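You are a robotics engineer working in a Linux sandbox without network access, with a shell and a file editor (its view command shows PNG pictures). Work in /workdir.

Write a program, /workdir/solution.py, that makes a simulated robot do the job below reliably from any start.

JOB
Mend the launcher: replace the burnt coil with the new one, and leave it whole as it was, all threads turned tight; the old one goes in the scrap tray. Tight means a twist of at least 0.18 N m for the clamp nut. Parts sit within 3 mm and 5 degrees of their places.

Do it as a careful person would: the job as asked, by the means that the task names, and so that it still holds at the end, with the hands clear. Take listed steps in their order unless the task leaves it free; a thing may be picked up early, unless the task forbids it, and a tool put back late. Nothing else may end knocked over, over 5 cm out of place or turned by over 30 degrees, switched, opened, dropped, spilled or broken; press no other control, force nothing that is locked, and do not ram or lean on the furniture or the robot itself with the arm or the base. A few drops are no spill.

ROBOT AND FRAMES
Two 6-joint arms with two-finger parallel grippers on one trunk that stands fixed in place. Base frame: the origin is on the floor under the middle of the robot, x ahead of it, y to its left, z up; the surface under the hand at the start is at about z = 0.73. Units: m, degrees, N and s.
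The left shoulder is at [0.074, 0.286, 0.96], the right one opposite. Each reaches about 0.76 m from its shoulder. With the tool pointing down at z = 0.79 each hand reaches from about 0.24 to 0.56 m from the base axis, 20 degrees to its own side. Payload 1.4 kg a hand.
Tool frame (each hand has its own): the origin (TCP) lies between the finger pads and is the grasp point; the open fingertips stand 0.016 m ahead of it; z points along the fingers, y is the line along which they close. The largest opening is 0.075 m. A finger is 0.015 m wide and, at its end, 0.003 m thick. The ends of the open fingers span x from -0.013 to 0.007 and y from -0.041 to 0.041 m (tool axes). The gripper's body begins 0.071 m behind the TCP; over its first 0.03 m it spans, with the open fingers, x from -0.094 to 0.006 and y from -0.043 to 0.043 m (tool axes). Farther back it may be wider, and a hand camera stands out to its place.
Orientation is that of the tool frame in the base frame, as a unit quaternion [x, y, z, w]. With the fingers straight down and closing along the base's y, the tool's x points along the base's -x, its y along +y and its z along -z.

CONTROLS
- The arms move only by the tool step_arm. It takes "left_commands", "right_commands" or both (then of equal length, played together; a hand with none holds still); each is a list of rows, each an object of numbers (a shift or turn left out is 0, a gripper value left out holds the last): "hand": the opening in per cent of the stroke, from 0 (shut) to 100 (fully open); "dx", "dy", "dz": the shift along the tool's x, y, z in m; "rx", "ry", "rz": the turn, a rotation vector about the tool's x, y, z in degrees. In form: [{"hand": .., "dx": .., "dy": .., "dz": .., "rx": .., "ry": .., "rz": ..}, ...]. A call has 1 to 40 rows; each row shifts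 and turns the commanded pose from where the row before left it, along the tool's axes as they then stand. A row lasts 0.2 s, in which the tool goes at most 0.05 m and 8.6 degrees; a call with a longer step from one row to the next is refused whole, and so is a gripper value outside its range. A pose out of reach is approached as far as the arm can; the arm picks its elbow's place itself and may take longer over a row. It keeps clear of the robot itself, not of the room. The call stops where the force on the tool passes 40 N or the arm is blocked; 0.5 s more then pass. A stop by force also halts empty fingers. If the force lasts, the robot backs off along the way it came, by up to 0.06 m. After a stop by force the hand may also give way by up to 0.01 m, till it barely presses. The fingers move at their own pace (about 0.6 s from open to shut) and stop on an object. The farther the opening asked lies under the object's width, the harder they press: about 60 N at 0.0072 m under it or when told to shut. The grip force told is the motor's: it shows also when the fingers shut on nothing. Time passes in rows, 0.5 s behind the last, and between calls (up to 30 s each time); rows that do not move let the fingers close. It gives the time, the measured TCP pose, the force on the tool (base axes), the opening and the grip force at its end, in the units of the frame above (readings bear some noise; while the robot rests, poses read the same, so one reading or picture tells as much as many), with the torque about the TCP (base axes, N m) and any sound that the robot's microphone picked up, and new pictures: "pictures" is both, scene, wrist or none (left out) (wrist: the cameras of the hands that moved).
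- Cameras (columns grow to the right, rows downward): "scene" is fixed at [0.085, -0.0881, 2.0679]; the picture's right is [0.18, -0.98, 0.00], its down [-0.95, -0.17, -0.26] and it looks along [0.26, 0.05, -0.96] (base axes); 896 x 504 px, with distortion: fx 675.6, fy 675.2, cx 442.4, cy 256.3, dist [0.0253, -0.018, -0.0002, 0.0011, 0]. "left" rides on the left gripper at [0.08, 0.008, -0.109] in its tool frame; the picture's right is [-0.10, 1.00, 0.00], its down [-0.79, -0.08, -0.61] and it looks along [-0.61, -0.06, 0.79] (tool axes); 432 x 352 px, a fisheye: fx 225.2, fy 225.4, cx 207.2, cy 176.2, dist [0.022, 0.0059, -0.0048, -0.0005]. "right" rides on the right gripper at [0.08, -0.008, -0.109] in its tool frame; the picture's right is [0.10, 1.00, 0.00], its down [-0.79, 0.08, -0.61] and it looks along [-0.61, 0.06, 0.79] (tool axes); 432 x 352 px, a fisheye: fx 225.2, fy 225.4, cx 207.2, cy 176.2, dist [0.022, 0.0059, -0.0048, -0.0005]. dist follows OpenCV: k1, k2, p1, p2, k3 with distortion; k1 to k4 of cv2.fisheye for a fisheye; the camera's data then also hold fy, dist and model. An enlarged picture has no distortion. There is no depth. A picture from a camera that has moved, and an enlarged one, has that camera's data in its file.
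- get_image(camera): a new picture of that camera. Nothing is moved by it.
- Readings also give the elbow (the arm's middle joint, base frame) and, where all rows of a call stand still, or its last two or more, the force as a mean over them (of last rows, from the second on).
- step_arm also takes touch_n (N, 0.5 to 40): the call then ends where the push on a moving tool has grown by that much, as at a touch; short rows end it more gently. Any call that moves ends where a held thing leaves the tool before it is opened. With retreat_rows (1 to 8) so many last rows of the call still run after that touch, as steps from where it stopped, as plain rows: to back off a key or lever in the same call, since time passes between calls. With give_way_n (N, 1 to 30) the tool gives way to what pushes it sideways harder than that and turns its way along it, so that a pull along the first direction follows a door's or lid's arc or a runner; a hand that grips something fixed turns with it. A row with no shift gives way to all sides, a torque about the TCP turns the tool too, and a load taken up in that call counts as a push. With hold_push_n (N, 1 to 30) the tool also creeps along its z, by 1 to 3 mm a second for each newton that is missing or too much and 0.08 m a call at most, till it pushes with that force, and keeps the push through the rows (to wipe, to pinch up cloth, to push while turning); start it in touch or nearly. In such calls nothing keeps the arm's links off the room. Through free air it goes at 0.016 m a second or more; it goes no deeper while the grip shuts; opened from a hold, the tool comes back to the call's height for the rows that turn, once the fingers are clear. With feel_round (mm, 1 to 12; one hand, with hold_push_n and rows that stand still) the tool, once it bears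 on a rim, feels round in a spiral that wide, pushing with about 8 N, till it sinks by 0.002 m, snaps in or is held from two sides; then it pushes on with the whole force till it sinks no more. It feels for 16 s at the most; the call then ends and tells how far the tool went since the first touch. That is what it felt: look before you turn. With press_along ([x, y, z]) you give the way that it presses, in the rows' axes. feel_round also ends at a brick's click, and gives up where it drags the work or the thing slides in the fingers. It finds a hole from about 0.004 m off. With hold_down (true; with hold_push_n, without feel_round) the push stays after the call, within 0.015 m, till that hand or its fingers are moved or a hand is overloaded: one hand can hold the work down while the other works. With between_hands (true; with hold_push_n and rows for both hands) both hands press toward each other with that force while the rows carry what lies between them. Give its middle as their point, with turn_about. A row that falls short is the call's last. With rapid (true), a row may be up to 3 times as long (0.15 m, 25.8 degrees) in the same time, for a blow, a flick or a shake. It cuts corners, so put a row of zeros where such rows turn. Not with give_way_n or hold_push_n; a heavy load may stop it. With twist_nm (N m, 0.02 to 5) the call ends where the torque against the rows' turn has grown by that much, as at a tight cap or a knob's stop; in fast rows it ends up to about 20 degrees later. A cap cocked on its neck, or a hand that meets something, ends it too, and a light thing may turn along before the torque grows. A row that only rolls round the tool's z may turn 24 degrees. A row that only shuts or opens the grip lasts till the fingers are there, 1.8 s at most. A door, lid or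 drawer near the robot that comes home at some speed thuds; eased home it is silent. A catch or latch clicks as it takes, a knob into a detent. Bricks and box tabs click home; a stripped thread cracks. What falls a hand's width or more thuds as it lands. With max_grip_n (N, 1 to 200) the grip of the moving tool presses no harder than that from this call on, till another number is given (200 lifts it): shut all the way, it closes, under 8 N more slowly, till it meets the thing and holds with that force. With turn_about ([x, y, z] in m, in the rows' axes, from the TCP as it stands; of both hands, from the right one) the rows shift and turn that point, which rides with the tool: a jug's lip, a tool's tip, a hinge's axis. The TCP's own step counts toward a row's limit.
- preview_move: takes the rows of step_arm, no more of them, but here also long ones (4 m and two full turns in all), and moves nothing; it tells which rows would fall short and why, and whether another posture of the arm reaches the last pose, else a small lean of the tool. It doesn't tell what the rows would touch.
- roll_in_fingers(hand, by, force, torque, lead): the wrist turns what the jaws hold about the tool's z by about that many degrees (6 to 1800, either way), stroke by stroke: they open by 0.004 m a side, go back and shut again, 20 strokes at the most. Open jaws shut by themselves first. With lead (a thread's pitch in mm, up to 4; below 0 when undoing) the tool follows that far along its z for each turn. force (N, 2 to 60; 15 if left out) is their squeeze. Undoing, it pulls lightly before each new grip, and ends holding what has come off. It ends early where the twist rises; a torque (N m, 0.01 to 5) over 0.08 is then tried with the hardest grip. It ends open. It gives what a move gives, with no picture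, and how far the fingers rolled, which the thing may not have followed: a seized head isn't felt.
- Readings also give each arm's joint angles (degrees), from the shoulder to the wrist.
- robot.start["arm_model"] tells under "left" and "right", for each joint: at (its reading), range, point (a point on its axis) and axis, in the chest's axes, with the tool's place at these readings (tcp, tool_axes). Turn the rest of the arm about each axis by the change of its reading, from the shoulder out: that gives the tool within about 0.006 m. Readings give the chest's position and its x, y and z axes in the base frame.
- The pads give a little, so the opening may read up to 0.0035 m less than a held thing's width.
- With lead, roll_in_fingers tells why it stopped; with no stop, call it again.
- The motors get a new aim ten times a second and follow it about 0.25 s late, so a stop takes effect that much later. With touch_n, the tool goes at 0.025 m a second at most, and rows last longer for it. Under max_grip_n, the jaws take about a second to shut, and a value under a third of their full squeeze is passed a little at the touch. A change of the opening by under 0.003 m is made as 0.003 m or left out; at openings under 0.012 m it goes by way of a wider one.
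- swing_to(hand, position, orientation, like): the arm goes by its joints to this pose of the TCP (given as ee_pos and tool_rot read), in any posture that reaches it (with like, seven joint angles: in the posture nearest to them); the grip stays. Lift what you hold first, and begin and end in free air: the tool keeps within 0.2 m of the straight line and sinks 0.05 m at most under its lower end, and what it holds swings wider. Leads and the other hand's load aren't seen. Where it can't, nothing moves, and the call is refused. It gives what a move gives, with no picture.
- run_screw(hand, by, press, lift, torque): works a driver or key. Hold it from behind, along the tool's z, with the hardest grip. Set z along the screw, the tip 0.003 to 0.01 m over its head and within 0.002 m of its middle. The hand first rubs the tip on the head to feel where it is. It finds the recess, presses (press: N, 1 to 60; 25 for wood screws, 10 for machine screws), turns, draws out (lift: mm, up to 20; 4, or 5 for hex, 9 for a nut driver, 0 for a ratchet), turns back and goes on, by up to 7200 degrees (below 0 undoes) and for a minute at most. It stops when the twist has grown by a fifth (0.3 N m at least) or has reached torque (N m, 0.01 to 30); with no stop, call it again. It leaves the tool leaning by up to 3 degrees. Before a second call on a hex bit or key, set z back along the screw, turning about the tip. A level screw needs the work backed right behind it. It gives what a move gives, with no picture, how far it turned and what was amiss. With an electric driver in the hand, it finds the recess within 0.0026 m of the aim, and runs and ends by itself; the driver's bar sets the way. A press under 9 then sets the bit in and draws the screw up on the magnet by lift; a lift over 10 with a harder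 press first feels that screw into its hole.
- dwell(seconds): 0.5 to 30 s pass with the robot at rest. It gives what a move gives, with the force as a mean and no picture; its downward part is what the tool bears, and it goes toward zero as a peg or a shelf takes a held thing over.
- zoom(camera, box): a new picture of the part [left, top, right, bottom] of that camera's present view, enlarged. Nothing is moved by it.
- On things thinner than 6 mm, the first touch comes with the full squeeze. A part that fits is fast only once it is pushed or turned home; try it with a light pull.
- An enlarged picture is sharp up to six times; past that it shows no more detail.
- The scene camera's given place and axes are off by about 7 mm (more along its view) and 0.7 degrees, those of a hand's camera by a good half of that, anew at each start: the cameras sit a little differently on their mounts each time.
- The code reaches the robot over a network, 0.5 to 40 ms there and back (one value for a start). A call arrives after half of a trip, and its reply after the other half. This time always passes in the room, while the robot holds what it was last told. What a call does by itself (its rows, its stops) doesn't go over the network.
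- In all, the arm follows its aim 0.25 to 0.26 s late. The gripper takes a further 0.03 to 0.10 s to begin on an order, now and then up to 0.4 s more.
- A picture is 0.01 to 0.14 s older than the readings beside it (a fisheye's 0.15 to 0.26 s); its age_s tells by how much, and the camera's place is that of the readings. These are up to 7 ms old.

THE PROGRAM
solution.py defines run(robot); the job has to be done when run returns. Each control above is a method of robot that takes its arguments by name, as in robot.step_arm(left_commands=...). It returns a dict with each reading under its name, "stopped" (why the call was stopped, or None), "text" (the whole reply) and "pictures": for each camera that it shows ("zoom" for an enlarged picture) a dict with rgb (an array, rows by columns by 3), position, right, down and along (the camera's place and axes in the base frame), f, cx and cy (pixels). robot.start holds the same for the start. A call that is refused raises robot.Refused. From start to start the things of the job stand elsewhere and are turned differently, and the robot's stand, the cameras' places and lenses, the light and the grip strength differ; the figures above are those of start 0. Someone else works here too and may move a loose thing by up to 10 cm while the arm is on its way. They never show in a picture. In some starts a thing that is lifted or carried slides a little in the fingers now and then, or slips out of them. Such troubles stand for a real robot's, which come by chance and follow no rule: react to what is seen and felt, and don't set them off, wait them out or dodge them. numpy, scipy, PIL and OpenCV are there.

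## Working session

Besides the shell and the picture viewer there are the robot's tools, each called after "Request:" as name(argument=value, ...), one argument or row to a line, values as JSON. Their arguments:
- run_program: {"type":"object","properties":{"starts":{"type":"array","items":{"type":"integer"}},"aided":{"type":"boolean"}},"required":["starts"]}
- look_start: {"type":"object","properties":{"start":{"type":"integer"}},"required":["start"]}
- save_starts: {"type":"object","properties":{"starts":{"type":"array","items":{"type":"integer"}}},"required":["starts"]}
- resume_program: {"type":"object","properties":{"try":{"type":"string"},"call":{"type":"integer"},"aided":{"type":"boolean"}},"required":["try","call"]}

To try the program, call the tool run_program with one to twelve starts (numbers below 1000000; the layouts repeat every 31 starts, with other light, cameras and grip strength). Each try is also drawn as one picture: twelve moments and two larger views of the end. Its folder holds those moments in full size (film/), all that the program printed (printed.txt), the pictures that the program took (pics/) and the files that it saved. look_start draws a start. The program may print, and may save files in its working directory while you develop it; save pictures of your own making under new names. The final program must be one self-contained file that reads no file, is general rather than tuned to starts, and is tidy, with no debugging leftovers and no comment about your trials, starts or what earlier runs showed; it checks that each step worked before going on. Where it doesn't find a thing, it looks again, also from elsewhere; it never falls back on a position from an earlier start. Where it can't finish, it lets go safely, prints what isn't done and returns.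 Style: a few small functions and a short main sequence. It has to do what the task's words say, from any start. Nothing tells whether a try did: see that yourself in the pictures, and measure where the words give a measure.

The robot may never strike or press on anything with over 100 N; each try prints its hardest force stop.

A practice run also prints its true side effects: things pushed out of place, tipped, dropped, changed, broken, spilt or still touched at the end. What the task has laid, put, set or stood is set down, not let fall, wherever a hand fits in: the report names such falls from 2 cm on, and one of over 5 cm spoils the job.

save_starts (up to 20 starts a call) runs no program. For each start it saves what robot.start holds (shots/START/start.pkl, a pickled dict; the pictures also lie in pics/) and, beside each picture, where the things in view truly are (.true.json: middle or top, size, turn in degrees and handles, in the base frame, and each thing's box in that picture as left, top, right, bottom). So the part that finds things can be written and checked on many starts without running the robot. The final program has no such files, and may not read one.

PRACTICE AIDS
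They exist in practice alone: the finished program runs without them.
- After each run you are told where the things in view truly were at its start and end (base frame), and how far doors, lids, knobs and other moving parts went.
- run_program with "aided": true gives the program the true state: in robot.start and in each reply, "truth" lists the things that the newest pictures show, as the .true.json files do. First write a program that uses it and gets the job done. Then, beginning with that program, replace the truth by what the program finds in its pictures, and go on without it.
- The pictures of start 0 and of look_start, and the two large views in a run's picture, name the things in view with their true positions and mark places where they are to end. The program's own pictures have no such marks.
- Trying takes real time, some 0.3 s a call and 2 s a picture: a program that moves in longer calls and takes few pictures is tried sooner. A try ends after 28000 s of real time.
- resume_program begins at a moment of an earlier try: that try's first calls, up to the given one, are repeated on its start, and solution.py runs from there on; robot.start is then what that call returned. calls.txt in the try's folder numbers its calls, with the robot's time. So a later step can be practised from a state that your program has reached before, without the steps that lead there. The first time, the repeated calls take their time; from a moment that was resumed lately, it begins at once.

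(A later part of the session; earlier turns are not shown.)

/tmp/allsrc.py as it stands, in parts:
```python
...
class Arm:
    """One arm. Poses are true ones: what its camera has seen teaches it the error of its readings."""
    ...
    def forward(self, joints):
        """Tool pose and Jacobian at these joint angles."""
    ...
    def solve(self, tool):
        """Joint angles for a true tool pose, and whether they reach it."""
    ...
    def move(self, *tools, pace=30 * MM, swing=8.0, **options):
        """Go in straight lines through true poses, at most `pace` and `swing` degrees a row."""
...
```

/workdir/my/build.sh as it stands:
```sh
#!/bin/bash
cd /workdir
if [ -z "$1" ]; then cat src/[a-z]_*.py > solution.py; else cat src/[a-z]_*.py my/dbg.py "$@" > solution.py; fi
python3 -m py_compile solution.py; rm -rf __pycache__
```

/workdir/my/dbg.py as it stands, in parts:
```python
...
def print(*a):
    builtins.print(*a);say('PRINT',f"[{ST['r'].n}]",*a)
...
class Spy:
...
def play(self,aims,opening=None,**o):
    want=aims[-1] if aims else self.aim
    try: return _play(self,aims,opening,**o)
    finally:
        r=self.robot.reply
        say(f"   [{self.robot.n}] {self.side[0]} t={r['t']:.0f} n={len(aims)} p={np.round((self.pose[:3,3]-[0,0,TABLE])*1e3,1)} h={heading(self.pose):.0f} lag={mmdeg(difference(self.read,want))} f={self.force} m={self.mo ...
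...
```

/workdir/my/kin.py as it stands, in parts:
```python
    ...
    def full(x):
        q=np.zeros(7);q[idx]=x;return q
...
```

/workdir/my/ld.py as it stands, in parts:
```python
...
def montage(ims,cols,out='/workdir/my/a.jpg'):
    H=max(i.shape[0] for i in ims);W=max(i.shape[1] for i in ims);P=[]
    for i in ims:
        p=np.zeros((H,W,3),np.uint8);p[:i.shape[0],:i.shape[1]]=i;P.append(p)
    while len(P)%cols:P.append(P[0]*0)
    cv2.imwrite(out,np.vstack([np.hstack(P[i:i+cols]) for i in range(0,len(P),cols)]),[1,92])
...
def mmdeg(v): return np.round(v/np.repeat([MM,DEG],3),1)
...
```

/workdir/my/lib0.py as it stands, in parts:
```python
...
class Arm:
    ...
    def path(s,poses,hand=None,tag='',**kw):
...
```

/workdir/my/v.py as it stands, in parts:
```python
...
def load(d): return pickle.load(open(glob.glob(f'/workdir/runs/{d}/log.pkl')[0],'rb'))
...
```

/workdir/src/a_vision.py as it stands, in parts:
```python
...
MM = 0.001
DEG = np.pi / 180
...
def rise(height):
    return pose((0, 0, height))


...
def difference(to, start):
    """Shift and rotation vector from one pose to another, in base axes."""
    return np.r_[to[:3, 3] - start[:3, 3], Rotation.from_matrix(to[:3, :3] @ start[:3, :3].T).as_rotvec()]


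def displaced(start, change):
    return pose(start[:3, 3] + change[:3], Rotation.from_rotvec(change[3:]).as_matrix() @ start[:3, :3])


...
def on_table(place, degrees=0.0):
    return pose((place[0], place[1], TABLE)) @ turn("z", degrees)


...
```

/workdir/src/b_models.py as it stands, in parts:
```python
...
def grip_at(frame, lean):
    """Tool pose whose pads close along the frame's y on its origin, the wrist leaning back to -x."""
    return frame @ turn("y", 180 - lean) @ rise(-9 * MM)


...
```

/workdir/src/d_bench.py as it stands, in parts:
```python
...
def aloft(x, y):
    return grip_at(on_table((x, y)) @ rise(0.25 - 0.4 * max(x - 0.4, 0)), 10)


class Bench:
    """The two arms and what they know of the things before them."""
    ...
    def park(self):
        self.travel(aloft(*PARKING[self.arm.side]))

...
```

```bash
cd /workdir && sed -n '1,19p' runs/012_start3/log.txt | sed 's/  */ /g' | cut -c1-210; sed -n '12,22p' runs/012_start3/calls.txt | cut -c1-700; ls runs/012_start3
```

```text
persist[0] look_round
 [1] l t=4 n=18 p=[258.2 419.4 258.6] h=0 lag=[-0.2 -0.6 -0.3 0.2 0.1 0.1] f=[-1.4 -1.5 -0.8] m=[0.04 0.01 0.02] w=74.9 g=0.0 
 [2] r t=7 n=10 p=[368. -59.2 259.2] h=0 lag=[-0.4 0.8 0.3 0.2 -0.1 0.4] f=[-2.7 -2.9 -2.4] m=[0.04 0.02 0.02] w=74.9 g=0.0 
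 [3] r t=8 n=0 p=[368.1 -59.1 259.4] h=0 lag=[-0.3 0.9 0.5 0.2 -0.1 0.2] f=[-2.3 -3.2 -1. ] m=[ 0.06 -0.02 0.04] w=74.9 g=0.1 
 see[5] hand 0.74 g=1 d=[ 1.7 -3.7 -1.6 0.5 -0. -0.5] at [369.8 -62.8 257.8] h=-0 tilt=169.8 f=536 0.1s 
 wide[6] f=169
 see[7] launcher 0.80 g=12 d=[12.1 -6.6 -8.7 -1.4 2.9 -0.3] at [ 511.4 -171. -8.7] h=-0 tilt=3.2 f=430 0.3s [([0.51, -0.17, 0.768], -90.0, 0)]
 wide[8] f=169
 see[9] scrap tray 0.82 g=12 d=[-1.1 -6.5 3.8 -1.3 -2.7 95.3] at [540.6 98.2 3.8] h=95 tilt=2.7 f=889 0.5s [([0.526, 0.087, 0.746], -85.0, 0)]
 wide[10] f=169
 see[11] new coil 0.88 g=18 d=[-8.9 9.9 0.5 0.8 -2.3 46.7] at [ 380.2 -232.9 23.5] h=47 tilt=2.3 f=875 0.4s [([0.369, -0.238, 0.755], -44.0, 0)]
persist[11] take_off clamp nut [ 478.7 -164. 77.8] h=-0 tilt=0.0
unscrew[11] clamp nut [ 478.7 -164. 77.8] h=-0 tilt=0.0
 see[12] launcher 0.81 g=1 d=[-1.2 0.4 1.5 0.4 0.1 0.4] at [ 523.5 -163.8 1.5] h=0 tilt=0.4 f=544 0.2s [([0.51, -0.17, 0.768], -90.0, 0)]
plan[12] clamp nut 
 -> right hold 0 [ 478.7 -164. 71.6] h=-0 tilt=0.0 0.0s
 [13] r t=14 n=16 p=[ 475.1 -157.7 125.8] h=-80 lag=[-2.5 3.6 19.5 10.2 12. 0.8] f=[-4.2 -1.4 -0.3] m=[0.01 0.01 0.01] w=74.9 g=0.0 
 see[15] launcher 0.89 g=1 d=[-9.8 -5.6 1.5 0.3 -1.4 0.9] at [ 514.9 -169.8 1.5] h=1 tilt=1.5 f=166 0.1s [([0.51, -0.17, 0.768], -90.0, 0)]
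 [16] r t=16 n=34 p=[ 485.7 -151.6 124. ] h=-80 lag=[ 2.3 11.1 19. 27. -13.4 173.2] f=[2.9 0.8 0.3] m=[-0.05 0. 0.01] w=74.9 g=0.1 
12 10.8 s zoom
13 14.3 s step_arm
14 15.4 s dwell
15 15.4 s zoom
16 16.4 s step_arm
17 17.4 s dwell
18 17.4 s zoom
19 23.9 s step_arm
20 24.8 s step_arm
21 25.8 s dwell
22 25.8 s zoom
calls.txt
film
film.png
log.pkl
log.txt
pics
printed.txt
solution.py
```

```bash
cd /workdir && cat > solution.py <<'E'
def run(robot):
    print(robot.start['text'][:1500]); print([k for k in robot.start]); print(robot.start.get('stopped'))
E
```

```text
(no output)
```

Request:
resume_program(
  try="012_start3",
  call=13,
)

```text
start 3: the program ran to its end; ended at 14 s after 0 calls; force stops 0; side effects: none; picture: runs/013_start3/film.png
truly, at the start (base frame, m): new coil middle [0.369, -0.238, 0.755], turned -44.0 degrees; clamp bridge middle [0.51, -0.17, 0.802], turned -90.0 degrees; clamp nut middle [0.464, -0.17, 0.804], turned -90.0 degrees; clamp nut middle [0.556, -0.17, 0.804], turned -90.0 degrees; burnt coil middle [0.51, -0.17, 0.765], turned -90.0 degrees; scrap tray top [0.526, 0.087, 0.736], turned -85.0 degrees; launcher base middle [0.51, -0.17, 0.768], turned -90.0 degrees; blue plug middle [0.292, 0.249, 0.738], turned 179.0 degrees; yellow plug middle [0.251, 0.267, 0.738], turned 1.0 degrees; red plug middle [0.335, 0.264, 0.738], turned 179.0 degrees; scrap tray middle [0.526, 0.087, 0.746], turned -85.0 degrees; can capacitor middle [0.562, -0.503, 0.767], turned -120.0 degrees
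truly, at the end (base frame, m): new coil middle [0.369, -0.238, 0.755], turned -44.0 degrees; clamp bridge middle [0.51, -0.17, 0.802], turned -90.0 degrees; clamp nut middle [0.464, -0.17, 0.804], turned -90.0 degrees; clamp nut middle [0.556, -0.17, 0.804], turned -90.0 degrees; burnt coil middle [0.51, -0.17, 0.765], turned -90.0 degrees; scrap tray top [0.526, 0.087, 0.736], turned -85.0 degrees; launcher base middle [0.51, -0.17, 0.768], turned -90.0 degrees; scrap tray middle [0.526, 0.087, 0.746], turned -85.0 degrees; black plug middle [0.38, 0.409, 0.738], turned 1.0 degrees; yellow plug middle [0.251, 0.267, 0.738], turned 1.0 degrees; leaflet middle [0.773, -0.058, 0.863], turned -82.0 degrees; blue plug middle [0.292, 0.249, 0.738], turned 179.0 degrees; red plug middle [0.335, 0.264, 0.738], turned 179.0 degrees; can capacitor middle [0.562, -0.503, 0.767], turned -120.0 degrees; can capacitor middle [0.648, -0.507, 0.767], turned -50.0 degrees; can capacitor middle [0.562, -0.579, 0.767], turned -65.0 degrees
t: 14.3
left_ee_pos: [0.2586, 0.4195, 0.9908]
left_tool_rot: [0.0, 0.996, 0.002, 0.086]
left_contact_force: [-0.6, -1.1, 0.1]
left_moment: [0.04, 0.01, 0.02]
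left_gripper_width: 0.0749
left_grasp_force: 0.0
left_joint angles: [-29.2, -8.5, 0.0, 109.0, 70.7, 85.3, -28.8]
left_elbow: [0.0439, 0.291, 1.2209]
right_ee_pos: [0.4708, -0.1573, 0.856]
right_tool_rot: [0.622, 0.767, -0.158, 0.014]
right_contact_force: [-4.0, -2.9, -0.1]
right_moment: [-0.01, 0.0, 0.01]
right_gripper_width: 0.0749
right_grasp_force: 0.0
right_joint angles: [17.8, 56.0, 0.0, 50.6, 87.9, 101.2, 97.3]
right_elbow: [0.287, -0.2271, 1.108]
right hand out of reach, approached as far as the arm can: row 13 (row 13: joint 4 at its end (1 is at the shoulder); short by 0.004 m and 2.0 degrees)
right joints allow a turn about the tool's z of: [20.0, 0.0]
chest position: [0.0001, 0.0001, 0.9599]
chest axes: [[1.0, 0.0, 0.0], [0.0, 1.0, 0.0], [0.0, 0.0, 1.0]]
['stopped', 'text', 't', 'left_ee_pos', 'left_tool_rot', 'left_contact_force', 'left_moment', 'left_gripper_width', 'left_grasp_force', 'left_joint angles', 'left_elbow', 'right_ee_pos', 'right_tool_rot', 'right_contact_force', 'right_moment', 'right_gripper_width', 'right_grasp_force', 'right_joint angles', 'right_elbow', 'right hand out of reach, approached as far as the arm can', "right joints allow a turn about the tool's z of", 'chest position', 'chest axes', 'pictures', 'arm_model']
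None
```

```bash
cd /workdir; K=1.6 C=3 python3 my/v.py 012_start2 22 26 93 199 288 32
```

```text
6
```

View /workdir/my/a.jpg

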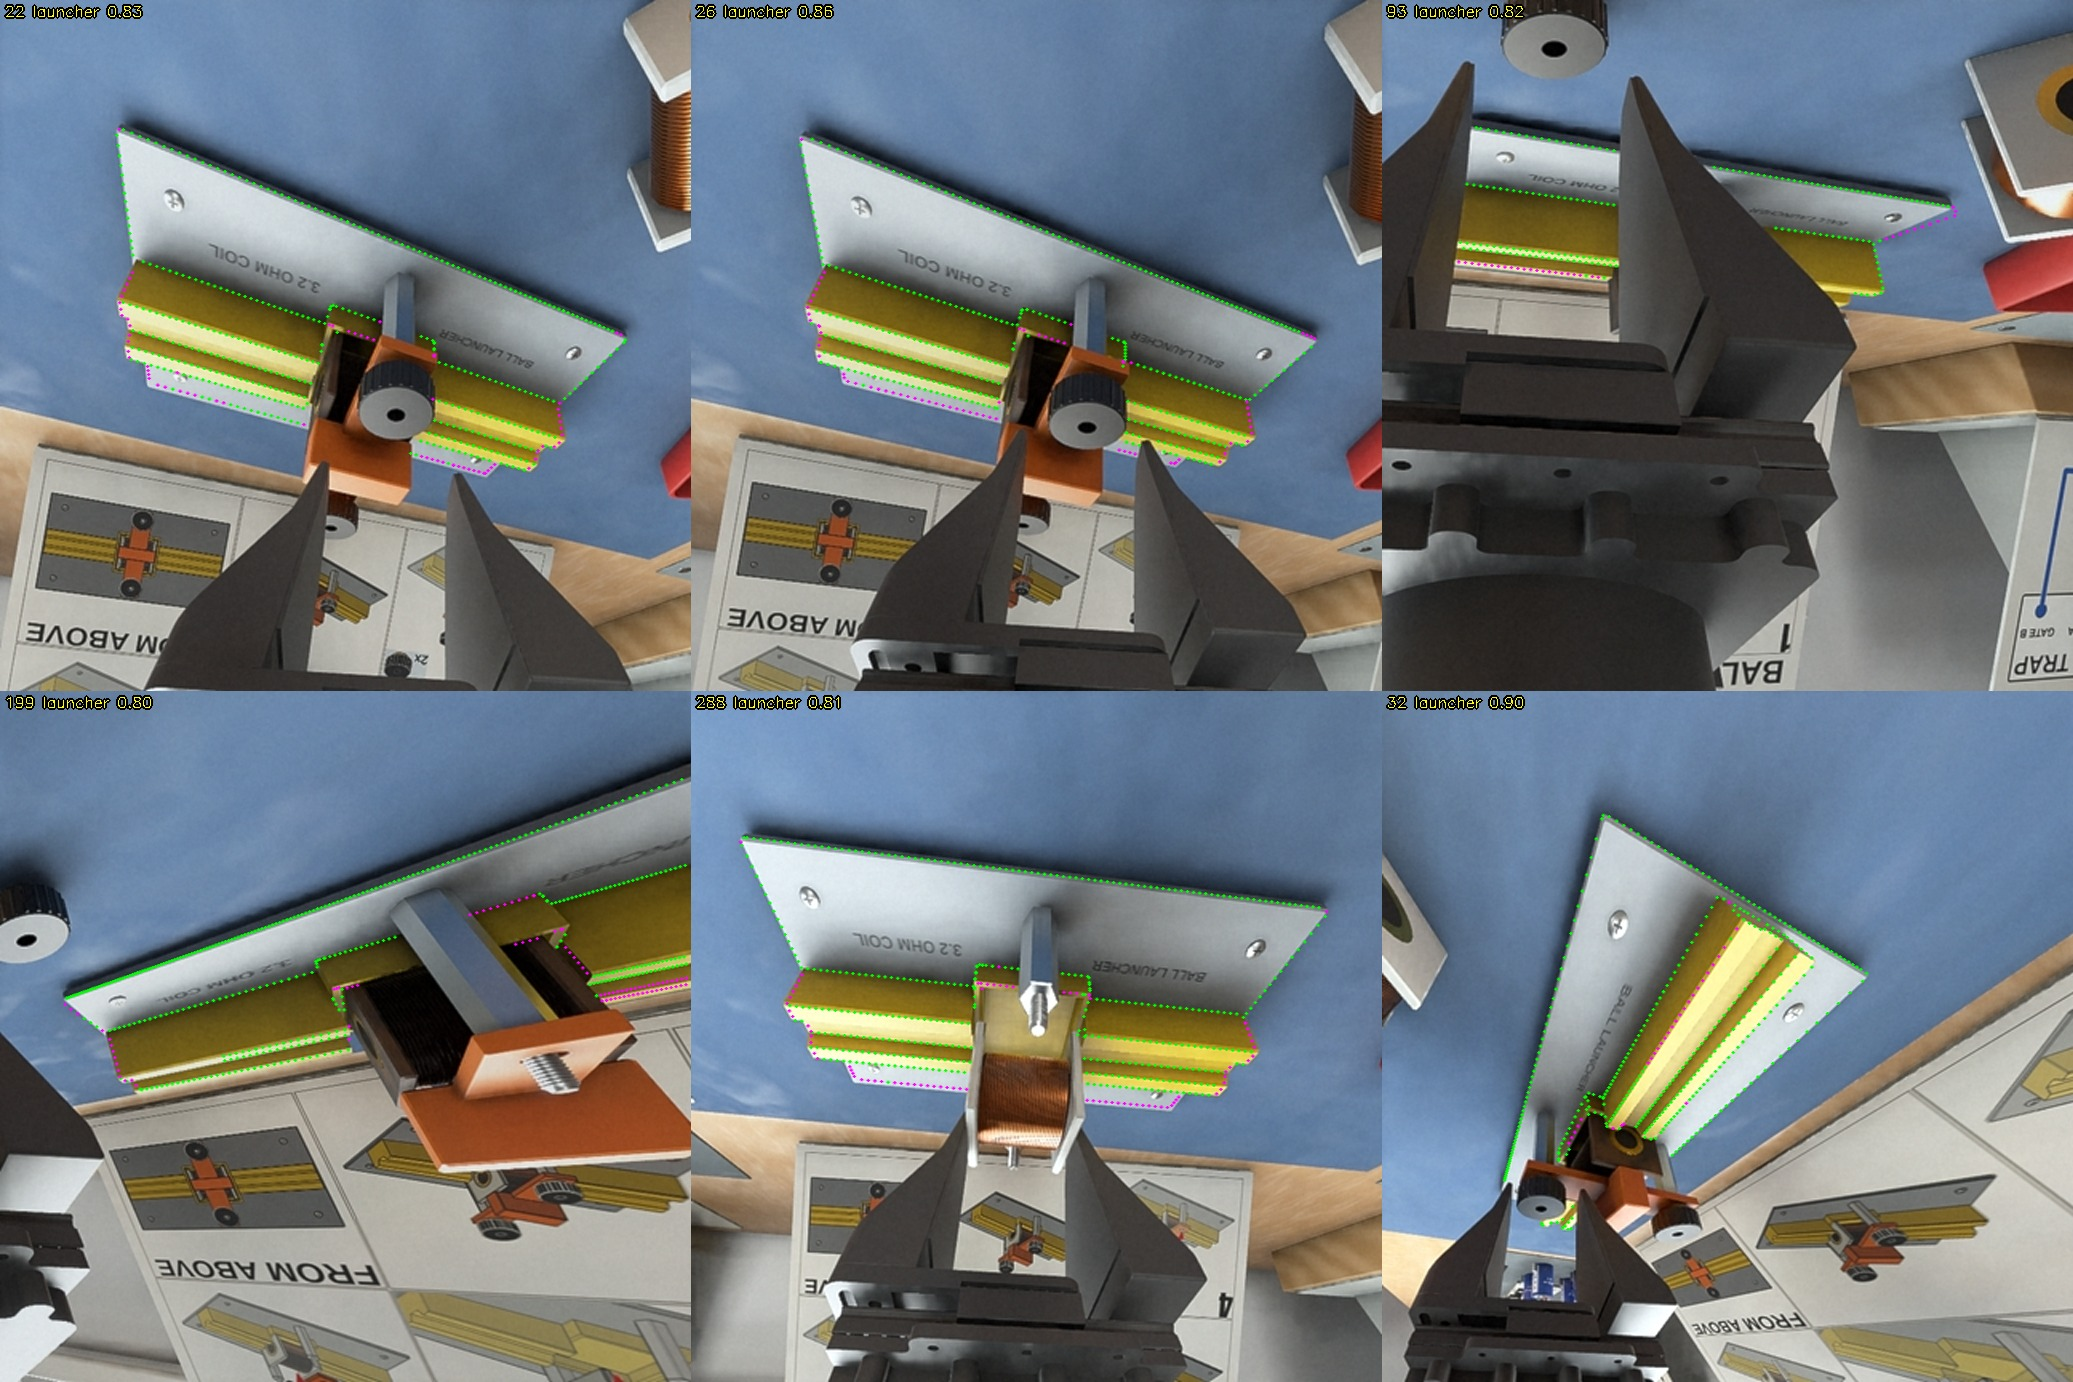

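```bash
cd /workdir && cat > my/l.sh <<'E'
#!/bin/bash
# l.sh run a b [filter]: log lines for calls a..b ; filter s = no moves
awk -v a=$2 -v b=$3 '{ if (match($0,/\[[0-9]+\]/)) n=substr($0,RSTART+1,RLENGTH-2)+0; if (n>=a && n<=b) print }' /workdir/runs/$1/log.txt | if [ "$4" = s ]; then grep -v '^   '; else cat; fi | sed 's/  */ /g; s/\[ /[/g; s/ \]/]/g' | cut -c1-${W:-200}
E
chmod +x my/l.sh; my/l.sh 012_start2 290 304; echo; my/l.sh 012_start2 369 412
```

```text
 [290] r t=375 n=2 p=[455.9 -160.8 77.5] h=-0 lag=[-2.5 -1.8 -4.5 -0.4 0.8 -0.2] f=[-2.5 -1.2 -0.6] m=[0. 0.02 -0.03] w=43.7 g=34.6 
 [291] r t=376 n=1 p=[457.9 -159. 78.9] h=0 lag=[-2.4 -1.2 -5.6 -0.4 1. -0.1] f=[1.2 1.1 -2.2] m=[-0.04 0. -0.05] w=43.7 g=34.6 
 [292] r t=377 n=1 p=[458.9 -158.7 79.8] h=0 lag=[-1.7 -0.8 -6. -0.4 1. -0.] f=[-0.2 0.2 -3.4] m=[-0.01 0.02 0.] w=43.7 g=34.2 
 [293] r t=377 n=1 p=[458.3 -158.7 80.5] h=0 lag=[-2. -0.4 -6.1 -0.5 1. 0.] f=[1.8 1.4 -2.] m=[0.04 0.03 0.01] w=43.7 g=34.5 
 see[295] launcher 0.86 g=1 d=[-0.1 0.8 1.6 0.4 -0.6 0.5] at [462.6 -158.3 1.6] h=1 tilt=0.8 f=212 0.2s [([0.46, -0.17, 0.768], -89.0, 0)]
 see[296] new coil 0.64 g=5 d=[-0.3 -0. 0.1 0. -0.2 -0.1] at [462.1 -159.6 52.] h=-180 tilt=0.2 f=673 0.3s [([0.462, -0.171, 0.782], 91.0, 1)]
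 [297] r t=380 n=2 p=[456.9 -159.1 70.4] h=-0 lag=[-1.9 0. -4.4 -0.4 0.7 -0.2] f=[-2.5 -0.9 -1.8] m=[-0.02 0.01 0.01] w=43.7 g=34.9 
 [298] r t=381 n=1 p=[458.7 -160.2 71.5] h=0 lag=[-1.5 -1.1 -5.9 -0.5 1. -0.1] f=[-1.6 -1.1 -2.4] m=[0. -0.06 0.02] w=43.7 g=34.7 
 [299] r t=382 n=1 p=[457.9 -159.3 72.4] h=0 lag=[-2.4 -1. -6.6 -0.4 0.9 0.1] f=[2.5 1.3 -2.4] m=[0.03 0.05 0.01] w=43.7 g=34.8 
 [300] r t=382 n=1 p=[459.1 -159.2 73.2] h=0 lag=[-1.9 -1.1 -6.8 -0.3 0.8 0.2] f=[-0.1 0. -4.] m=[0.01 -0.01 0.01] w=43.7 g=34.3 
 [301] r t=383 n=1 p=[459.2 -158.9 72.8] h=0 lag=[-1.8 -0.8 -5.2 -0.3 0.7 0.2] f=[0.7 1. -2.] m=[0.01 0.05 0.04] w=43.7 g=34.2 
 [302] r t=384 n=1 p=[459.3 -159.1 72.6] h=0 lag=[-1.6 -0.8 -3.4 -0.4 0.6 0.] f=[0.6 0.9 -1.4] m=[-0.03 0.07 0.] w=43.7 g=34.5 
 [303] r t=385 n=1 p=[460.7 -158.7 71.8] h=0 lag=[-0.1 -0.4 -2.2 -0.4 0.6 -0.] f=[-2.2 -0.9 1.3] m=[-0.06 -0.01 0.01] w=43.7 g=34.6 

 [369] r t=440 n=4 p=[430.9 -308.4 25.5] h=-1 lag=[1.1 0.1 -1.3 -0.3 -0.1 0.1] f=[0.4 -0.5 0.8] m=[0. 0.08 0.02] w=58.8 g=0.2 
 [370] r t=440 n=1 p=[431.5 -309.1 25.4] h=-1 lag=[2.6 -0.5 -1.7 -0.4 -0. 0.2] f=[-0.5 0. 1.] m=[-0.03 0.02 -0.03] w=58.8 g=0.0 
 [371] r t=441 n=1 p=[427.5 -307.8 24.2] h=-1 lag=[-0.1 0.3 -3.2 -0.3 0.2 -0.] f=[3.4 -0.1 -2.2] m=[-0.04 0.03 -0.01] w=58.8 g=0.0 
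 [372] r t=442 n=1 p=[430.6 -308.9 25.8] h=-1 lag=[1.3 -0.4 -2.9 -0.2 0.1 -0.4] f=[-1.2 0.5 -1.3] m=[-0.02 -0.05 -0.02] w=58.8 g=0.1 
 [373] r t=443 n=1 p=[430.9 -308.5 25.8] h=-1 lag=[2.2 -0.2 -2.9 -0.3 0. -0.3] f=[1.6 0.4 -0.6] m=[0.01 -0.05 0.01] w=58.8 g=0.1 
 [374] r t=443 n=1 p=[430.1 -307.8 25.4] h=-1 lag=[2.3 0.5 -3.4 -0.3 0.1 -0.4] f=[1.7 -0.2 0.6] m=[0. -0.02 0.] w=58.8 g=0.0 
 [375] r t=444 n=1 p=[429.3 -308.9 25.6] h=-1 lag=[1.7 -0.2 -3.5 -0.3 0.1 -0.4] f=[2.2 -0.1 -2.8] m=[0.02 -0.02 -0.02] w=58.8 g=0.0 
grasp[375] clamp bridge 
 [376] r t=446 n=0 p=[429.1 -308.8 26.] h=-1 lag=[1.6 0. -3.1 -0.3 0.1 -0.1] f=[0.4 -0.6 -0.3] m=[-0.03 -0.05 0.01] w=45.1 g=38.4 
 [377] r t=447 n=4 p=[430.3 -307.7 41.8] h=-1 lag=[1. 1.1 -4.2 -0. 0. 0.] f=[0.1 0.1 -1.7] m=[-0.01 -0.03 0.] w=45.1 g=38.1 
bring[377] [462.7 -159.2 69.6] h=0 tilt=0.0
 [378] r t=449 n=9 p=[459.6 -158.4 124.] h=1 lag=[1. 1.3 -2.2 0.1 -0.2 0.2] f=[-1.9 -1.7 0.3] m=[-0.01 0. 0.06] w=45.1 g=37.8 
 see[380] launcher 0.92 g=1 d=[0.8 -1.1 -0.2 0.1 -0.3 -0.2] at [463.4 -160.3 -0.2] h=-0 tilt=0.3 f=241 0.2s [([0.46, -0.17, 0.768], -89.0, 0)]
 see[381] clamp bridge 0.68 g=5 d=[0.2 -0.3 1.1 -0.2 -0.4 0.3] at [463.8 -157.4 114.] h=1 tilt=0.6 f=434 0.3s [([0.464, -0.169, 0.844], -89.0, 1)]
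 [382] r t=452 n=3 p=[458.3 -159.4 104.9] h=0 lag=[0.2 -0.2 -1.5 0. 0.4 0.1] f=[1.6 1. 0.3] m=[-0.05 0.05 0.] w=45.1 g=38.4 
 see[384] launcher 0.80 g=1 d=[-0.2 -0.2 -0.7 0. 1.3 -0.1] at [462.4 -159.3 -0.7] h=0 tilt=1.3 f=224 0.2s [([0.46, -0.17, 0.768], -89.0, 0)]
 see[385] clamp bridge 0.71 g=5 d=[-0.1 -0. -0. 0.1 0.3 0.] at [462.4 -159.4 94.6] h=0 tilt=0.8 f=438 0.3s [([0.462, -0.171, 0.825], -89.0, 2)]
 [386] r t=454 n=1 p=[457.8 -158.4 97.9] h=0 lag=[-0.3 0.7 -1.5 0. 0.1 0.2] f=[0.1 0.3 0.1] m=[-0.03 0.01 0.01] w=45.1 g=38.0 
 [387] r t=455 n=1 p=[458. -158.9 97.5] h=0 lag=[-0.4 0.8 -2.3 0.1 0.3 0.3] f=[-0.3 -0.5 1.3] m=[0.03 0.05 -0.05] w=45.1 g=38.0 
 [388] r t=456 n=1 p=[458.3 -159.3 97.7] h=0 lag=[-0.2 0.5 -2.8 0.1 0.4 0.3] f=[-0.5 -0.5 -1.] m=[0. 0. 0.01] w=45.1 g=37.9 
 [389] r t=457 n=1 p=[458.7 -159.2 97.4] h=-0 lag=[0.3 0.6 -3.6 0.1 0.2 0.1] f=[1.6 0.7 0.3] m=[-0.01 0.02 0.01] w=45.1 g=38.2 
 [390] r t=458 n=1 p=[458.4 -159.2 97.7] h=-0 lag=[0.5 0.6 -4. 0.1 0.3 -0.] f=[1. 0.1 -1.5] m=[0. -0.01 -0.01] w=45.1 g=38.4 
 [391] r t=458 n=1 p=[458. -159. 97.] h=0 lag=[0.1 0.8 -2.7 0.2 0.3 0.1] f=[-2. -0.4 0.8] m=[0. 0.02 -0.01] w=45.1 g=38.0 
 [392] r t=459 n=1 p=[459.2 -159.1 96.5] h=-0 lag=[0.9 0.7 -1.2 0.1 0.1 0.1] f=[-1.2 0. 1.7] m=[-0.01 -0.02 0.01] w=45.1 g=37.5 
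 [393] r t=460 n=1 p=[460.1 -158.2 96.] h=-0 lag=[2.3 1.7 0.3 0.3 -0.3 0.1] f=[-1.2 0.1 7.4] m=[-0.04 -0.16 0.] w=45.1 g=38.1 
 see[395] launcher 0.86 g=1 d=[-0.7 1.1 -0.2 0.5 -0.7 0.6] at [462. -158.1 -0.2] h=1 tilt=0.9 f=214 0.2s [([0.46, -0.17, 0.768], -89.0, 0)]
 see[396] clamp bridge 0.72 g=5 d=[-0. -0. 0. -0. -0. -0.] at [465.9 -159.2 85.8] h=-0 tilt=0.6 f=436 0.2s [([0.465, -0.171, 0.817], -90.0, 0)]
PRINT [396] Trying again: the clamp bridge did not go down into its place.
back_off[396]
 [397] r t=462 n=3 p=[461.4 -159.2 96.] h=-0 lag=[2.7 1.8 0.2 0.4 -0.4 0.1] f=[-0.1 0.2 4.] m=[0.02 -0.14 0.02] w=45.1 g=38.0 
 [398] r t=464 n=4 p=[462.9 -159.5 117.1] h=-0 lag=[1.4 -0.4 -4. -0.1 0.3 0.] f=[-0.1 0. -2.8] m=[0.03 -0.02 -0.02] w=45.1 g=38.7 
bring[398] [462.7 -159.2 69.6] h=0 tilt=0.0
 [399] r t=465 n=3 p=[459.2 -159.2 121.2] h=-0 lag=[1. -0.1 -4.2 -0.3 0.2 -0.2] f=[-0.6 0.3 -1.2] m=[0.04 -0.04 -0.01] w=45.1 g=37.9 
 see[401] launcher 0.90 g=1 d=[0.5 0.5 0.7 -0. -0.2 0.] at [463.2 -158.6 0.7] h=0 tilt=0.2 f=239 0.2s [([0.46, -0.17, 0.768], -89.0, 0)]
 see[402] clamp bridge 0.68 g=5 d=[0.3 0. -0.1 -0.1 -0.6 0.] at [463.6 -159.6 110.5] h=-0 tilt=0.5 f=436 0.3s [([0.463, -0.171, 0.841], -90.0, 1)]
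 [403] r t=468 n=3 p=[459.2 -159.6 104.9] h=-0 lag=[1.2 -0.4 -1.7 -0.1 0.2 -0.2] f=[0.4 0.1 1.1] m=[-0.01 0.01 -0.01] w=45.1 g=38.1 
 [404] r t=469 n=1 p=[456.5 -159.5 103.5] h=0 lag=[-0.6 -0.6 -3.6 -0.4 0.5 -0.2] f=[2.6 0.4 -1.7] m=[-0.02 0.02 0.03] w=45.1 g=37.9 
 [405] r t=469 n=1 p=[458.1 -158.8 104.4] h=0 lag=[-0.1 -0.3 -4.3 -0. 0.4 0.] f=[2.6 1.2 -1.9] m=[-0.04 -0.02 -0.04] w=45.1 g=37.6 
 [406] r t=470 n=1 p=[458.3 -158.3 105.6] h=0 lag=[0.2 0.6 -3.9 -0.2 0.2 0.1] f=[-0.5 0.2 -1.7] m=[-0.03 -0.02 -0.01] w=45.1 g=38.3 
 [407] r t=471 n=1 p=[458.9 -158.7 106.] h=0 lag=[1. 0.8 -3.5 -0.1 0. 0.1] f=[-0.2 -0.6 -1.1] m=[0.01 -0.04 0.06] w=45.1 g=38.2 
 [408] r t=472 n=1 p=[458.6 -159. 105.8] h=0 lag=[1.4 0.9 -3.3 -0. -0. 0.1] f=[2. 0.2 -0.7] m=[-0.02 0. -0.02] w=45.1 g=38.2 
 [409] r t=472 n=1 p=[458.2 -159.7 105.7] h=0 lag=[1.4 0.4 -3.3 0. -0.1 0.] f=[2.6 2.1 -0.9] m=[0. -0.04 -0.02] w=45.1 g=38.0 
 [410] r t=473 n=1 p=[457.5 -158.9 105.4] h=0 lag=[0.9 0.8 -3.4 -0.1 -0. 0.1] f=[2.3 1.4 0.4] m=[0. 0.07 0.03] w=45.1 g=38.4 
 [411] r t=474 n=1 p=[457.6 -158.9 105.5] h=0 lag=[0.6 1. -3.5 -0.1 -0. 0.2] f=[1.1 -0.4 -0.9] m=[0.01 -0.01 0.] w=45.1 g=38.2 
```

```bash
cd /workdir && cat > my/exp6.py <<'E'

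def run(robot):
    R=ST['r']=Spy(robot);b=Bench(R);b.park();arm=b.arm=b.arms['right'];D=[]
    rng=np.random.default_rng(1)
    def rec(tag): D.append((tag,arm.aim.copy(),arm.read.copy(),arm.joints.copy(),arm.force,arm.moment,R.reply['t']))
    T=grip_at(on_table((0.45,-0.17))@rise(0.15),25)
    arm.move(aloft(.37,-.1),T);rec('0')
    for i in range(160):
        J=arm.forward(arm.joints)[1]
        back=np.linalg.solve(J,difference(T,arm.aim))
        dq=np.exp(rng.uniform(np.log(.01),np.log(1),6))*DEG*np.sign(rng.normal(size=6)+back/DEG/1.5)
        n=1 if i<110 else 4
        arm.play([displaced(arm.aim,J@dq*(k+1)/n) for k in range(n)]);rec(f'A{n}')
        if i%20==0: arm.play([arm.aim]*3);rec('hold')
    for step in (2,2,1,4):
        arm.move(rise(.03)@T);arm.move(rise(.015)@T,pace=.008);rec('B0')
        for k in range(8): arm.play([rise(-step*MM)@arm.aim]);rec(f'B{step}')
    for pace in (2,2,5,5,10,10):
        arm.move(rise(.015)@T);rec('Cup');arm.move(rise(-.005)@T,pace=pace*MM);rec(f'C{pace}')
    pickle.dump((D,robot.start),open('log.pkl','wb'))
E
my/build.sh my/exp6.py
```

```text
(no output)
```

Request:
run_program(
  starts=[2,3],
  aided=true,
)

```text
start 2: the program ran to its end; ended at 212 s after 222 calls; force stops 0; side effects: none; picture: runs/014_start2/film.png
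truly, at the start (base frame, m): new coil middle [0.318, -0.108, 0.755], turned 47.0 degrees; clamp bridge middle [0.46, -0.17, 0.802], turned -90.0 degrees; clamp nut middle [0.414, -0.17, 0.804], turned -90.0 degrees; clamp nut middle [0.506, -0.17, 0.804], turned -90.0 degrees; burnt coil middle [0.46, -0.17, 0.765], turned -90.0 degrees; scrap tray top [0.404, 0.078, 0.736], turned -70.0 degrees; scrap tray middle [0.404, 0.078, 0.746], turned -70.0 degrees; launcher base middle [0.46, -0.17, 0.768], turned -90.0 degrees; blue plug middle [0.242, 0.249, 0.738], turned 179.0 degrees; red plug middle [0.285, 0.264, 0.738], turned 179.0 degrees; yellow plug middle [0.201, 0.267, 0.738], turned 1.0 degrees; can capacitor middle [0.512, -0.503, 0.767], turned -120.0 degrees; can capacitor middle [0.598, -0.507, 0.767], turned -50.0 degrees; can capacitor middle [0.512, -0.579, 0.767], turned -65.0 degrees; black plug middle [0.33, 0.409, 0.738], turned 1.0 degrees; leaflet middle [0.704, -0.146, 0.863], turned -87.0 degrees
truly, at the end (base frame, m): new coil middle [0.318, -0.108, 0.755], turned 47.0 degrees; clamp bridge middle [0.46, -0.17, 0.802], turned -90.0 degrees; clamp nut middle [0.414, -0.17, 0.804], turned -90.0 degrees; clamp nut middle [0.506, -0.17, 0.804], turned -90.0 degrees; burnt coil middle [0.46, -0.17, 0.765], turned -90.0 degrees; scrap tray top [0.404, 0.078, 0.736], turned -70.0 degrees; launcher base middle [0.46, -0.17, 0.768], turned -90.0 degrees; black plug middle [0.33, 0.409, 0.738], turned 1.0 degrees; leaflet middle [0.704, -0.146, 0.863], turned -87.0 degrees; red plug middle [0.285, 0.264, 0.738], turned 179.0 degrees; yellow plug middle [0.201, 0.267, 0.738], turned 1.0 degrees; scrap tray middle [0.404, 0.078, 0.746], turned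 -70.0 degrees; blue plug middle [0.242, 0.249, 0.738], turned 179.0 degrees; can capacitor middle [0.512, -0.503, 0.767], turned -120.0 degrees; can capacitor middle [0.598, -0.507, 0.767], turned -50.0 degrees; can capacitor middle [0.512, -0.579, 0.767], turned -65.0 degrees

start 3: the program ran to its end; ended at 209 s after 222 calls; force stops 0; side effects: none; picture: runs/014_start3/film.png
truly, at the start (base frame, m): new coil middle [0.369, -0.238, 0.755], turned -44.0 degrees; clamp bridge middle [0.51, -0.17, 0.802], turned -90.0 degrees; clamp nut middle [0.464, -0.17, 0.804], turned -90.0 degrees; clamp nut middle [0.556, -0.17, 0.804], turned -90.0 degrees; burnt coil middle [0.51, -0.17, 0.765], turned -90.0 degrees; scrap tray top [0.526, 0.087, 0.736], turned -85.0 degrees; launcher base middle [0.51, -0.17, 0.768], turned -90.0 degrees; blue plug middle [0.292, 0.249, 0.738], turned 179.0 degrees; yellow plug middle [0.251, 0.267, 0.738], turned 1.0 degrees; red plug middle [0.335, 0.264, 0.738], turned 179.0 degrees; scrap tray middle [0.526, 0.087, 0.746], turned -85.0 degrees; can capacitor middle [0.562, -0.503, 0.767], turned -120.0 degrees
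truly, at the end (base frame, m): new coil middle [0.369, -0.238, 0.755], turned -44.0 degrees; clamp bridge middle [0.51, -0.17, 0.802], turned -90.0 degrees; clamp nut middle [0.464, -0.17, 0.804], turned -90.0 degrees; clamp nut middle [0.556, -0.17, 0.804], turned -90.0 degrees; burnt coil middle [0.51, -0.17, 0.765], turned -90.0 degrees; scrap tray top [0.526, 0.087, 0.736], turned -85.0 degrees; launcher base middle [0.51, -0.17, 0.768], turned -90.0 degrees; black plug middle [0.38, 0.409, 0.738], turned 1.0 degrees; yellow plug middle [0.251, 0.267, 0.738], turned 1.0 degrees; scrap tray middle [0.526, 0.087, 0.746], turned -85.0 degrees; blue plug middle [0.292, 0.249, 0.738], turned 179.0 degrees; red plug middle [0.335, 0.264, 0.738], turned 179.0 degrees; leaflet middle [0.773, -0.058, 0.863], turned -82.0 degrees; can capacitor middle [0.562, -0.503, 0.767], turned -120.0 degrees; can capacitor middle [0.648, -0.507, 0.767], turned -50.0 degrees; can capacitor middle [0.562, -0.579, 0.767], turned -65.0 degrees
```

```bash
cd /workdir && cat > /tmp/an.py <<'E'
import sys;sys.path.insert(0,'/workdir/my')
from ld import *
ims=[]
for s in (2,3):
    D,st=pickle.load(open(f'runs/014_start{s}/log.pkl','rb'))
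    class F: start=st
    a=Arm(F,'right')
    def ik(T,q):
        for _ in range(4):
            n,J=a.forward(q);q=q+np.linalg.solve(J,difference(T,n))
        return q
    tag=np.array([d[0] for d in D]);C=np.array([ik(d[1],d[3]) for d in D])/DEG;Q=np.array([ik(d[2],d[3]) for d in D])/DEG;Qr=np.array([d[3] for d in D])/DEG
    print('ik-read',(Q-Qr).mean(0),(Q-Qr).std(0), 'q',Qr[0]);print((a.forward(D[0][3])[1][:3]*DEG*1e3))
    Q=(Q+Qr+(Q-Qr).mean(0))/2
    np.savez(f'/tmp/j{s}.npz',tag=tag,C=C,Q=Q)
    L=Q-C;dC=np.diff(C,axis=0,prepend=C[:1]);dQ=np.diff(Q,axis=0,prepend=Q[:1]);E=dC-np.roll(L,1,0)
    for row in range(2):
      for j in range(6):
        im=np.full((300,300,3),255,np.uint8);cv2.line(im,(0,150),(300,150),(200,200,200));cv2.line(im,(150,0),(150,300),(200,200,200));cv2.rectangle(im,(0,0),(299,299),(0,0,0))
        for i in range(1,len(D)):
            col={'A1':(255,0,0),'A4':(0,0,255),'hold':(0,0,0)}.get(tag[i],(0,160,0))
            x,y=(dC[i,j],L[i,j]) if row==0 else (E[i,j],dQ[i,j])
            cv2.circle(im,(int(150+np.clip(x,-1.1,1.1)*130),int(150-y*130)),2,col,-1)
        cv2.putText(im,f"s{s} j{j} "+('lag vs dC' if row==0 else 'dQ vs err'),(4,14),0,.45,(0,0,0));ims.append(im)
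    for i,d in enumerate(D):
        if d[0][0] in 'BC' and s==2: print(d[0],mmdeg(difference(d[2],d[1])),L[i],d[4])
montage(ims,6)
E
python3 /tmp/an.py
```

```text
ik-read [ 0.    0.    0.05 -0.06 -0.01 -0.01] [0.04 0.05 0.08 0.08 0.06 0.05] q [ 20.2  19.6 102.9  33.7  98.4  18.5]
[[-2.28 -1.13 -5.21 -3.88  0.93  0.  ]
 [ 6.72 -0.42 -1.92 -1.43 -2.75  0.77]
 [ 0.   -6.74 -5.2  -1.03  0.17  0.  ]]
B0 [-1.3 -0.7  1.4 -0.1  0.3 -0.1] [-0.05 -0.12 -0.28  0.69  0.04  0.14] [0.1 0.4 0.5]
B2 [-0.6 -0.7  1.2 -0.1  0.3 -0.1] [-0.07  0.04 -0.41  0.7   0.03  0.12] [ 0.2 -0.1  1.7]
B2 [-0.7 -0.8  1.1 -0.1  0.4 -0.2] [-0.08  0.06 -0.46  0.84  0.02  0.17] [-0.7  0.5  1.4]
B2 [-0.7 -0.7  1.3 -0.1  0.4 -0.2] [-0.08  0.09 -0.48  0.83  0.02  0.18] [ 0.  -0.9  1.3]
B2 [-0.4 -0.7  1.1 -0.1  0.3 -0.2] [-0.08  0.07 -0.44  0.75  0.04  0.17] [-1.   0.6  0.5]
B2 [-0.9 -1.1  0.9 -0.1  0.4 -0.2] [-0.1  -0.01 -0.3   0.75  0.02  0.16] [0.2 1.2 2.4]
B2 [-1.  -1.2  1.8 -0.1  0.3 -0.2] [-0.1  -0.11 -0.33  0.82  0.03  0.15] [0.4 0.5 2. ]
B2 [-0.6 -1.3  2.  -0.1  0.3 -0.2] [-0.11 -0.1  -0.43  0.86  0.03  0.14] [ 0.9 -0.3  1.5]
B2 [-0.2 -1.   1.7 -0.1  0.3 -0.2] [-0.1   0.03 -0.52  0.82  0.03  0.15] [-0.6  0.8  1. ]
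B0 [-0.4 -1.9  1.2 -0.1  0.3 -0.2] [-0.21 -0.02 -0.32  0.67  0.01  0.04] [-1.2  0.2  1.6]
B2 [-0.3 -2.   1.5 -0.1  0.3 -0.2] [-0.22 -0.04 -0.41  0.77  0.    0.03] [-0.7  0.5  0.5]
B2 [-1.  -1.2  1.5 -0.2  0.4 -0.2] [-0.08 -0.03 -0.46  0.89  0.07  0.06] [0.4 0.1 0.5]
B2 [-0.7 -1.3  1.4 -0.2  0.4 -0.2] [-0.09  0.04 -0.48  0.9   0.06  0.05] [0.3 0.2 1.8]
B2 [-0.6 -1.4  1.4 -0.2  0.3 -0.2] [-0.15 -0.02 -0.42  0.78  0.08  0.04] [-0.4  0.   1.3]
B2 [-0.6 -1.3  1.6 -0.1  0.3 -0.1] [-0.16 -0.05 -0.41  0.79  0.02  0.03] [-0.9 -0.4  1.3]
B2 [-0.3 -1.4  1.1 -0.1  0.3 -0.2] [-0.18  0.02 -0.41  0.71  0.02  0.07] [-0.4  0.8  0.5]
B2 [ 0.1 -1.5  1.6 -0.1  0.3 -0.2] [-0.2   0.07 -0.53  0.79  0.01  0.06] [-0.4  0.   0.6]
B2 [-0.1 -1.   1.2 -0.1  0.3 -0.1] [-0.1   0.06 -0.5   0.76  0.02  0.04] [-0.8 -0.6  1.3]
B0 [ 0.2 -1.7  0.5 -0.1  0.3 -0.2] [-0.26  0.16 -0.41  0.57 -0.04 -0.01] [0.  0.3 1.1]
B1 [-0.2 -1.2  0.8 -0.2  0.3 -0.2] [-0.14  0.12 -0.46  0.68  0.08  0.04] [-0.9  0.6  1.6]
B1 [ 0.  -1.3  0.8 -0.2  0.4 -0.2] [-0.16  0.2  -0.58  0.78  0.05  0.03] [ 0.  -0.8  1.7]
B1 [ 0.  -1.3  0.9 -0.2  0.4 -0.2] [-0.16  0.21 -0.61  0.79  0.05  0.03] [-0.9  1.4  2. ]
B1 [ 0.2 -1.4  0.9 -0.2  0.4 -0.2] [-0.17  0.25 -0.61  0.81  0.05  0.02] [-0.5  0.2  1.2]
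B1 [ 0.1 -1.5  1.9 -0.2  0.4 -0.3] [-0.18  0.17 -0.74  1.02  0.06  0.07] [ 0.2 -0.2  1.4]
B1 [-0.1 -1.   1.2 -0.2  0.4 -0.2] [-0.09  0.16 -0.66  0.9   0.06  0.05] [-0.3 -0.1  0.6]
B1 [ 0.1 -1.2  1.5 -0.2  0.4 -0.2] [-0.16  0.18 -0.73  0.94  0.05  0.04] [0.2 0.3 0.5]
B1 [ 0.  -1.1  1.5 -0.1  0.3 -0.1] [-0.16  0.13 -0.6   0.84  0.02  0.03] [-0.6 -1.2  1.1]
B0 [ 0.1 -1.2  1.6 -0.1  0.3 -0.1] [-0.17  0.09 -0.61  0.84  0.01 -0.03] [-0.6  0.7  1.4]
B4 [ 0.2 -1.1  1.9 -0.1  0.3 -0.1] [-0.17  0.12 -0.7   0.91  0.01  0.03] [-0.2  0.2  0.8]
B4 [-0.1 -1.3  1.4 -0.1  0.3 -0.1] [-0.18  0.07 -0.52  0.77  0.01  0.02] [0.7 0.8 0.8]
B4 [ 0.2 -1.5  0.9 -0.1  0.3 -0.2] [-0.2   0.12 -0.45  0.7   0.01  0.06] [-0.6 -0.2  2.5]
B4 [ 0.7 -1.3  2.  -0.1  0.3 -0.2] [-0.2   0.1  -0.74  0.92  0.01  0.06] [-0.2  0.2  0.5]
B4 [-0.1 -1.3  1.1 -0.2  0.4 -0.3] [-0.16  0.16 -0.6   0.84  0.06  0.04] [0.7 1.3 0.8]
B4 [ 0.4 -1.5  1.5 -0.1  0.3 -0.2] [-0.2   0.13 -0.61  0.8   0.01  0.05] [0.  0.7 2.1]
B4 [-0.3 -1.3  2.  -0.1  0.3 -0.2] [-0.17 -0.06 -0.48  0.86  0.02  0.08] [0.5 0.5 1.1]
B4 [-0.2 -1.1  1.4 -0.1  0.3 -0.1] [-0.11  0.02 -0.47  0.78  0.02  0.04] [-1.  -0.7  0.5]
Cup [ 0.4 -0.6 -0.6 -0.1  0.3 -0.1] [-0.09  0.3  -0.35  0.33  0.03  0.05] [ 2.6  0.8 -1.8]
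C2 [-1.1 -1.2  1.7 -0.2  0.3 -0.2] [-0.07 -0.14 -0.29  0.78  0.09  0.06] [-0.4  0.2  1.6]
Cup [-1.  -0.6 -1.4 -0.2  0.3 -0. ] [0.02 0.16 0.07 0.13 0.09 0.05] [-0.4 -1.5 -1. ]
C2 [-1.5 -1.   1.8 -0.2  0.3 -0.2] [-0.04 -0.22 -0.21  0.79  0.1   0.09] [0.  0.5 1.4]
Cup [-0.3 -0.8 -0.5 -0.1  0.2 -0.1] [-0.08  0.13 -0.09  0.23  0.05  0.06] [ 0.4  0.5 -1.9]
C5 [-1.1 -0.7  2.1 -0.2  0.3 -0. ] [-0.03 -0.14 -0.4   0.88  0.09  0.04] [ 0.8 -0.6  1.2]
Cup [ 0.4 -0.3 -0.4 -0.1  0.3 -0. ] [-0.07  0.31 -0.43  0.4   0.02 -0.03] [ 1.  -0.6 -2.2]
C5 [-1.4 -0.9  2.4 -0.2  0.3 -0. ] [ 0.01 -0.28 -0.32  0.95  0.09  0.04] [0.5 0.6 0.8]
Cup [ 0.  -0.6 -0.9 -0.1  0.2 -0.1] [-0.07  0.23 -0.11  0.15  0.05  0.06] [ 0.  -0.6 -2.1]
C10 [-0.9 -0.7  2.5 -0.1  0.2 -0.1] [-0.05 -0.24 -0.36  0.83  0.06  0.08] [-0.2  0.8  1.4]
Cup [-0.4 -0.5  0.1 -0.1  0.2 -0.1] [-0.05  0.07 -0.19  0.35  0.06  0.08] [ 0.2 -0.3 -2.2]
C10 [-0.9 -1.1  3.1 -0.1  0.2 -0.1] [-0.08 -0.27 -0.43  0.93  0.05  0.05] [-0.1 -0.7  1.3]
ik-read [-0.01 -0.04  0.04  0.    0.01  0.  ] [0.04 0.05 0.07 0.07 0.06 0.06] q [ 20.2  19.7 102.3  34.4  98.1  18.5]
[[-2.29 -1.11 -5.18 -3.89  0.94 -0.  ]
 [ 6.72 -0.41 -1.91 -1.43 -2.75  0.77]
 [ 0.   -6.75 -5.2  -1.02  0.15  0.  ]]
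```

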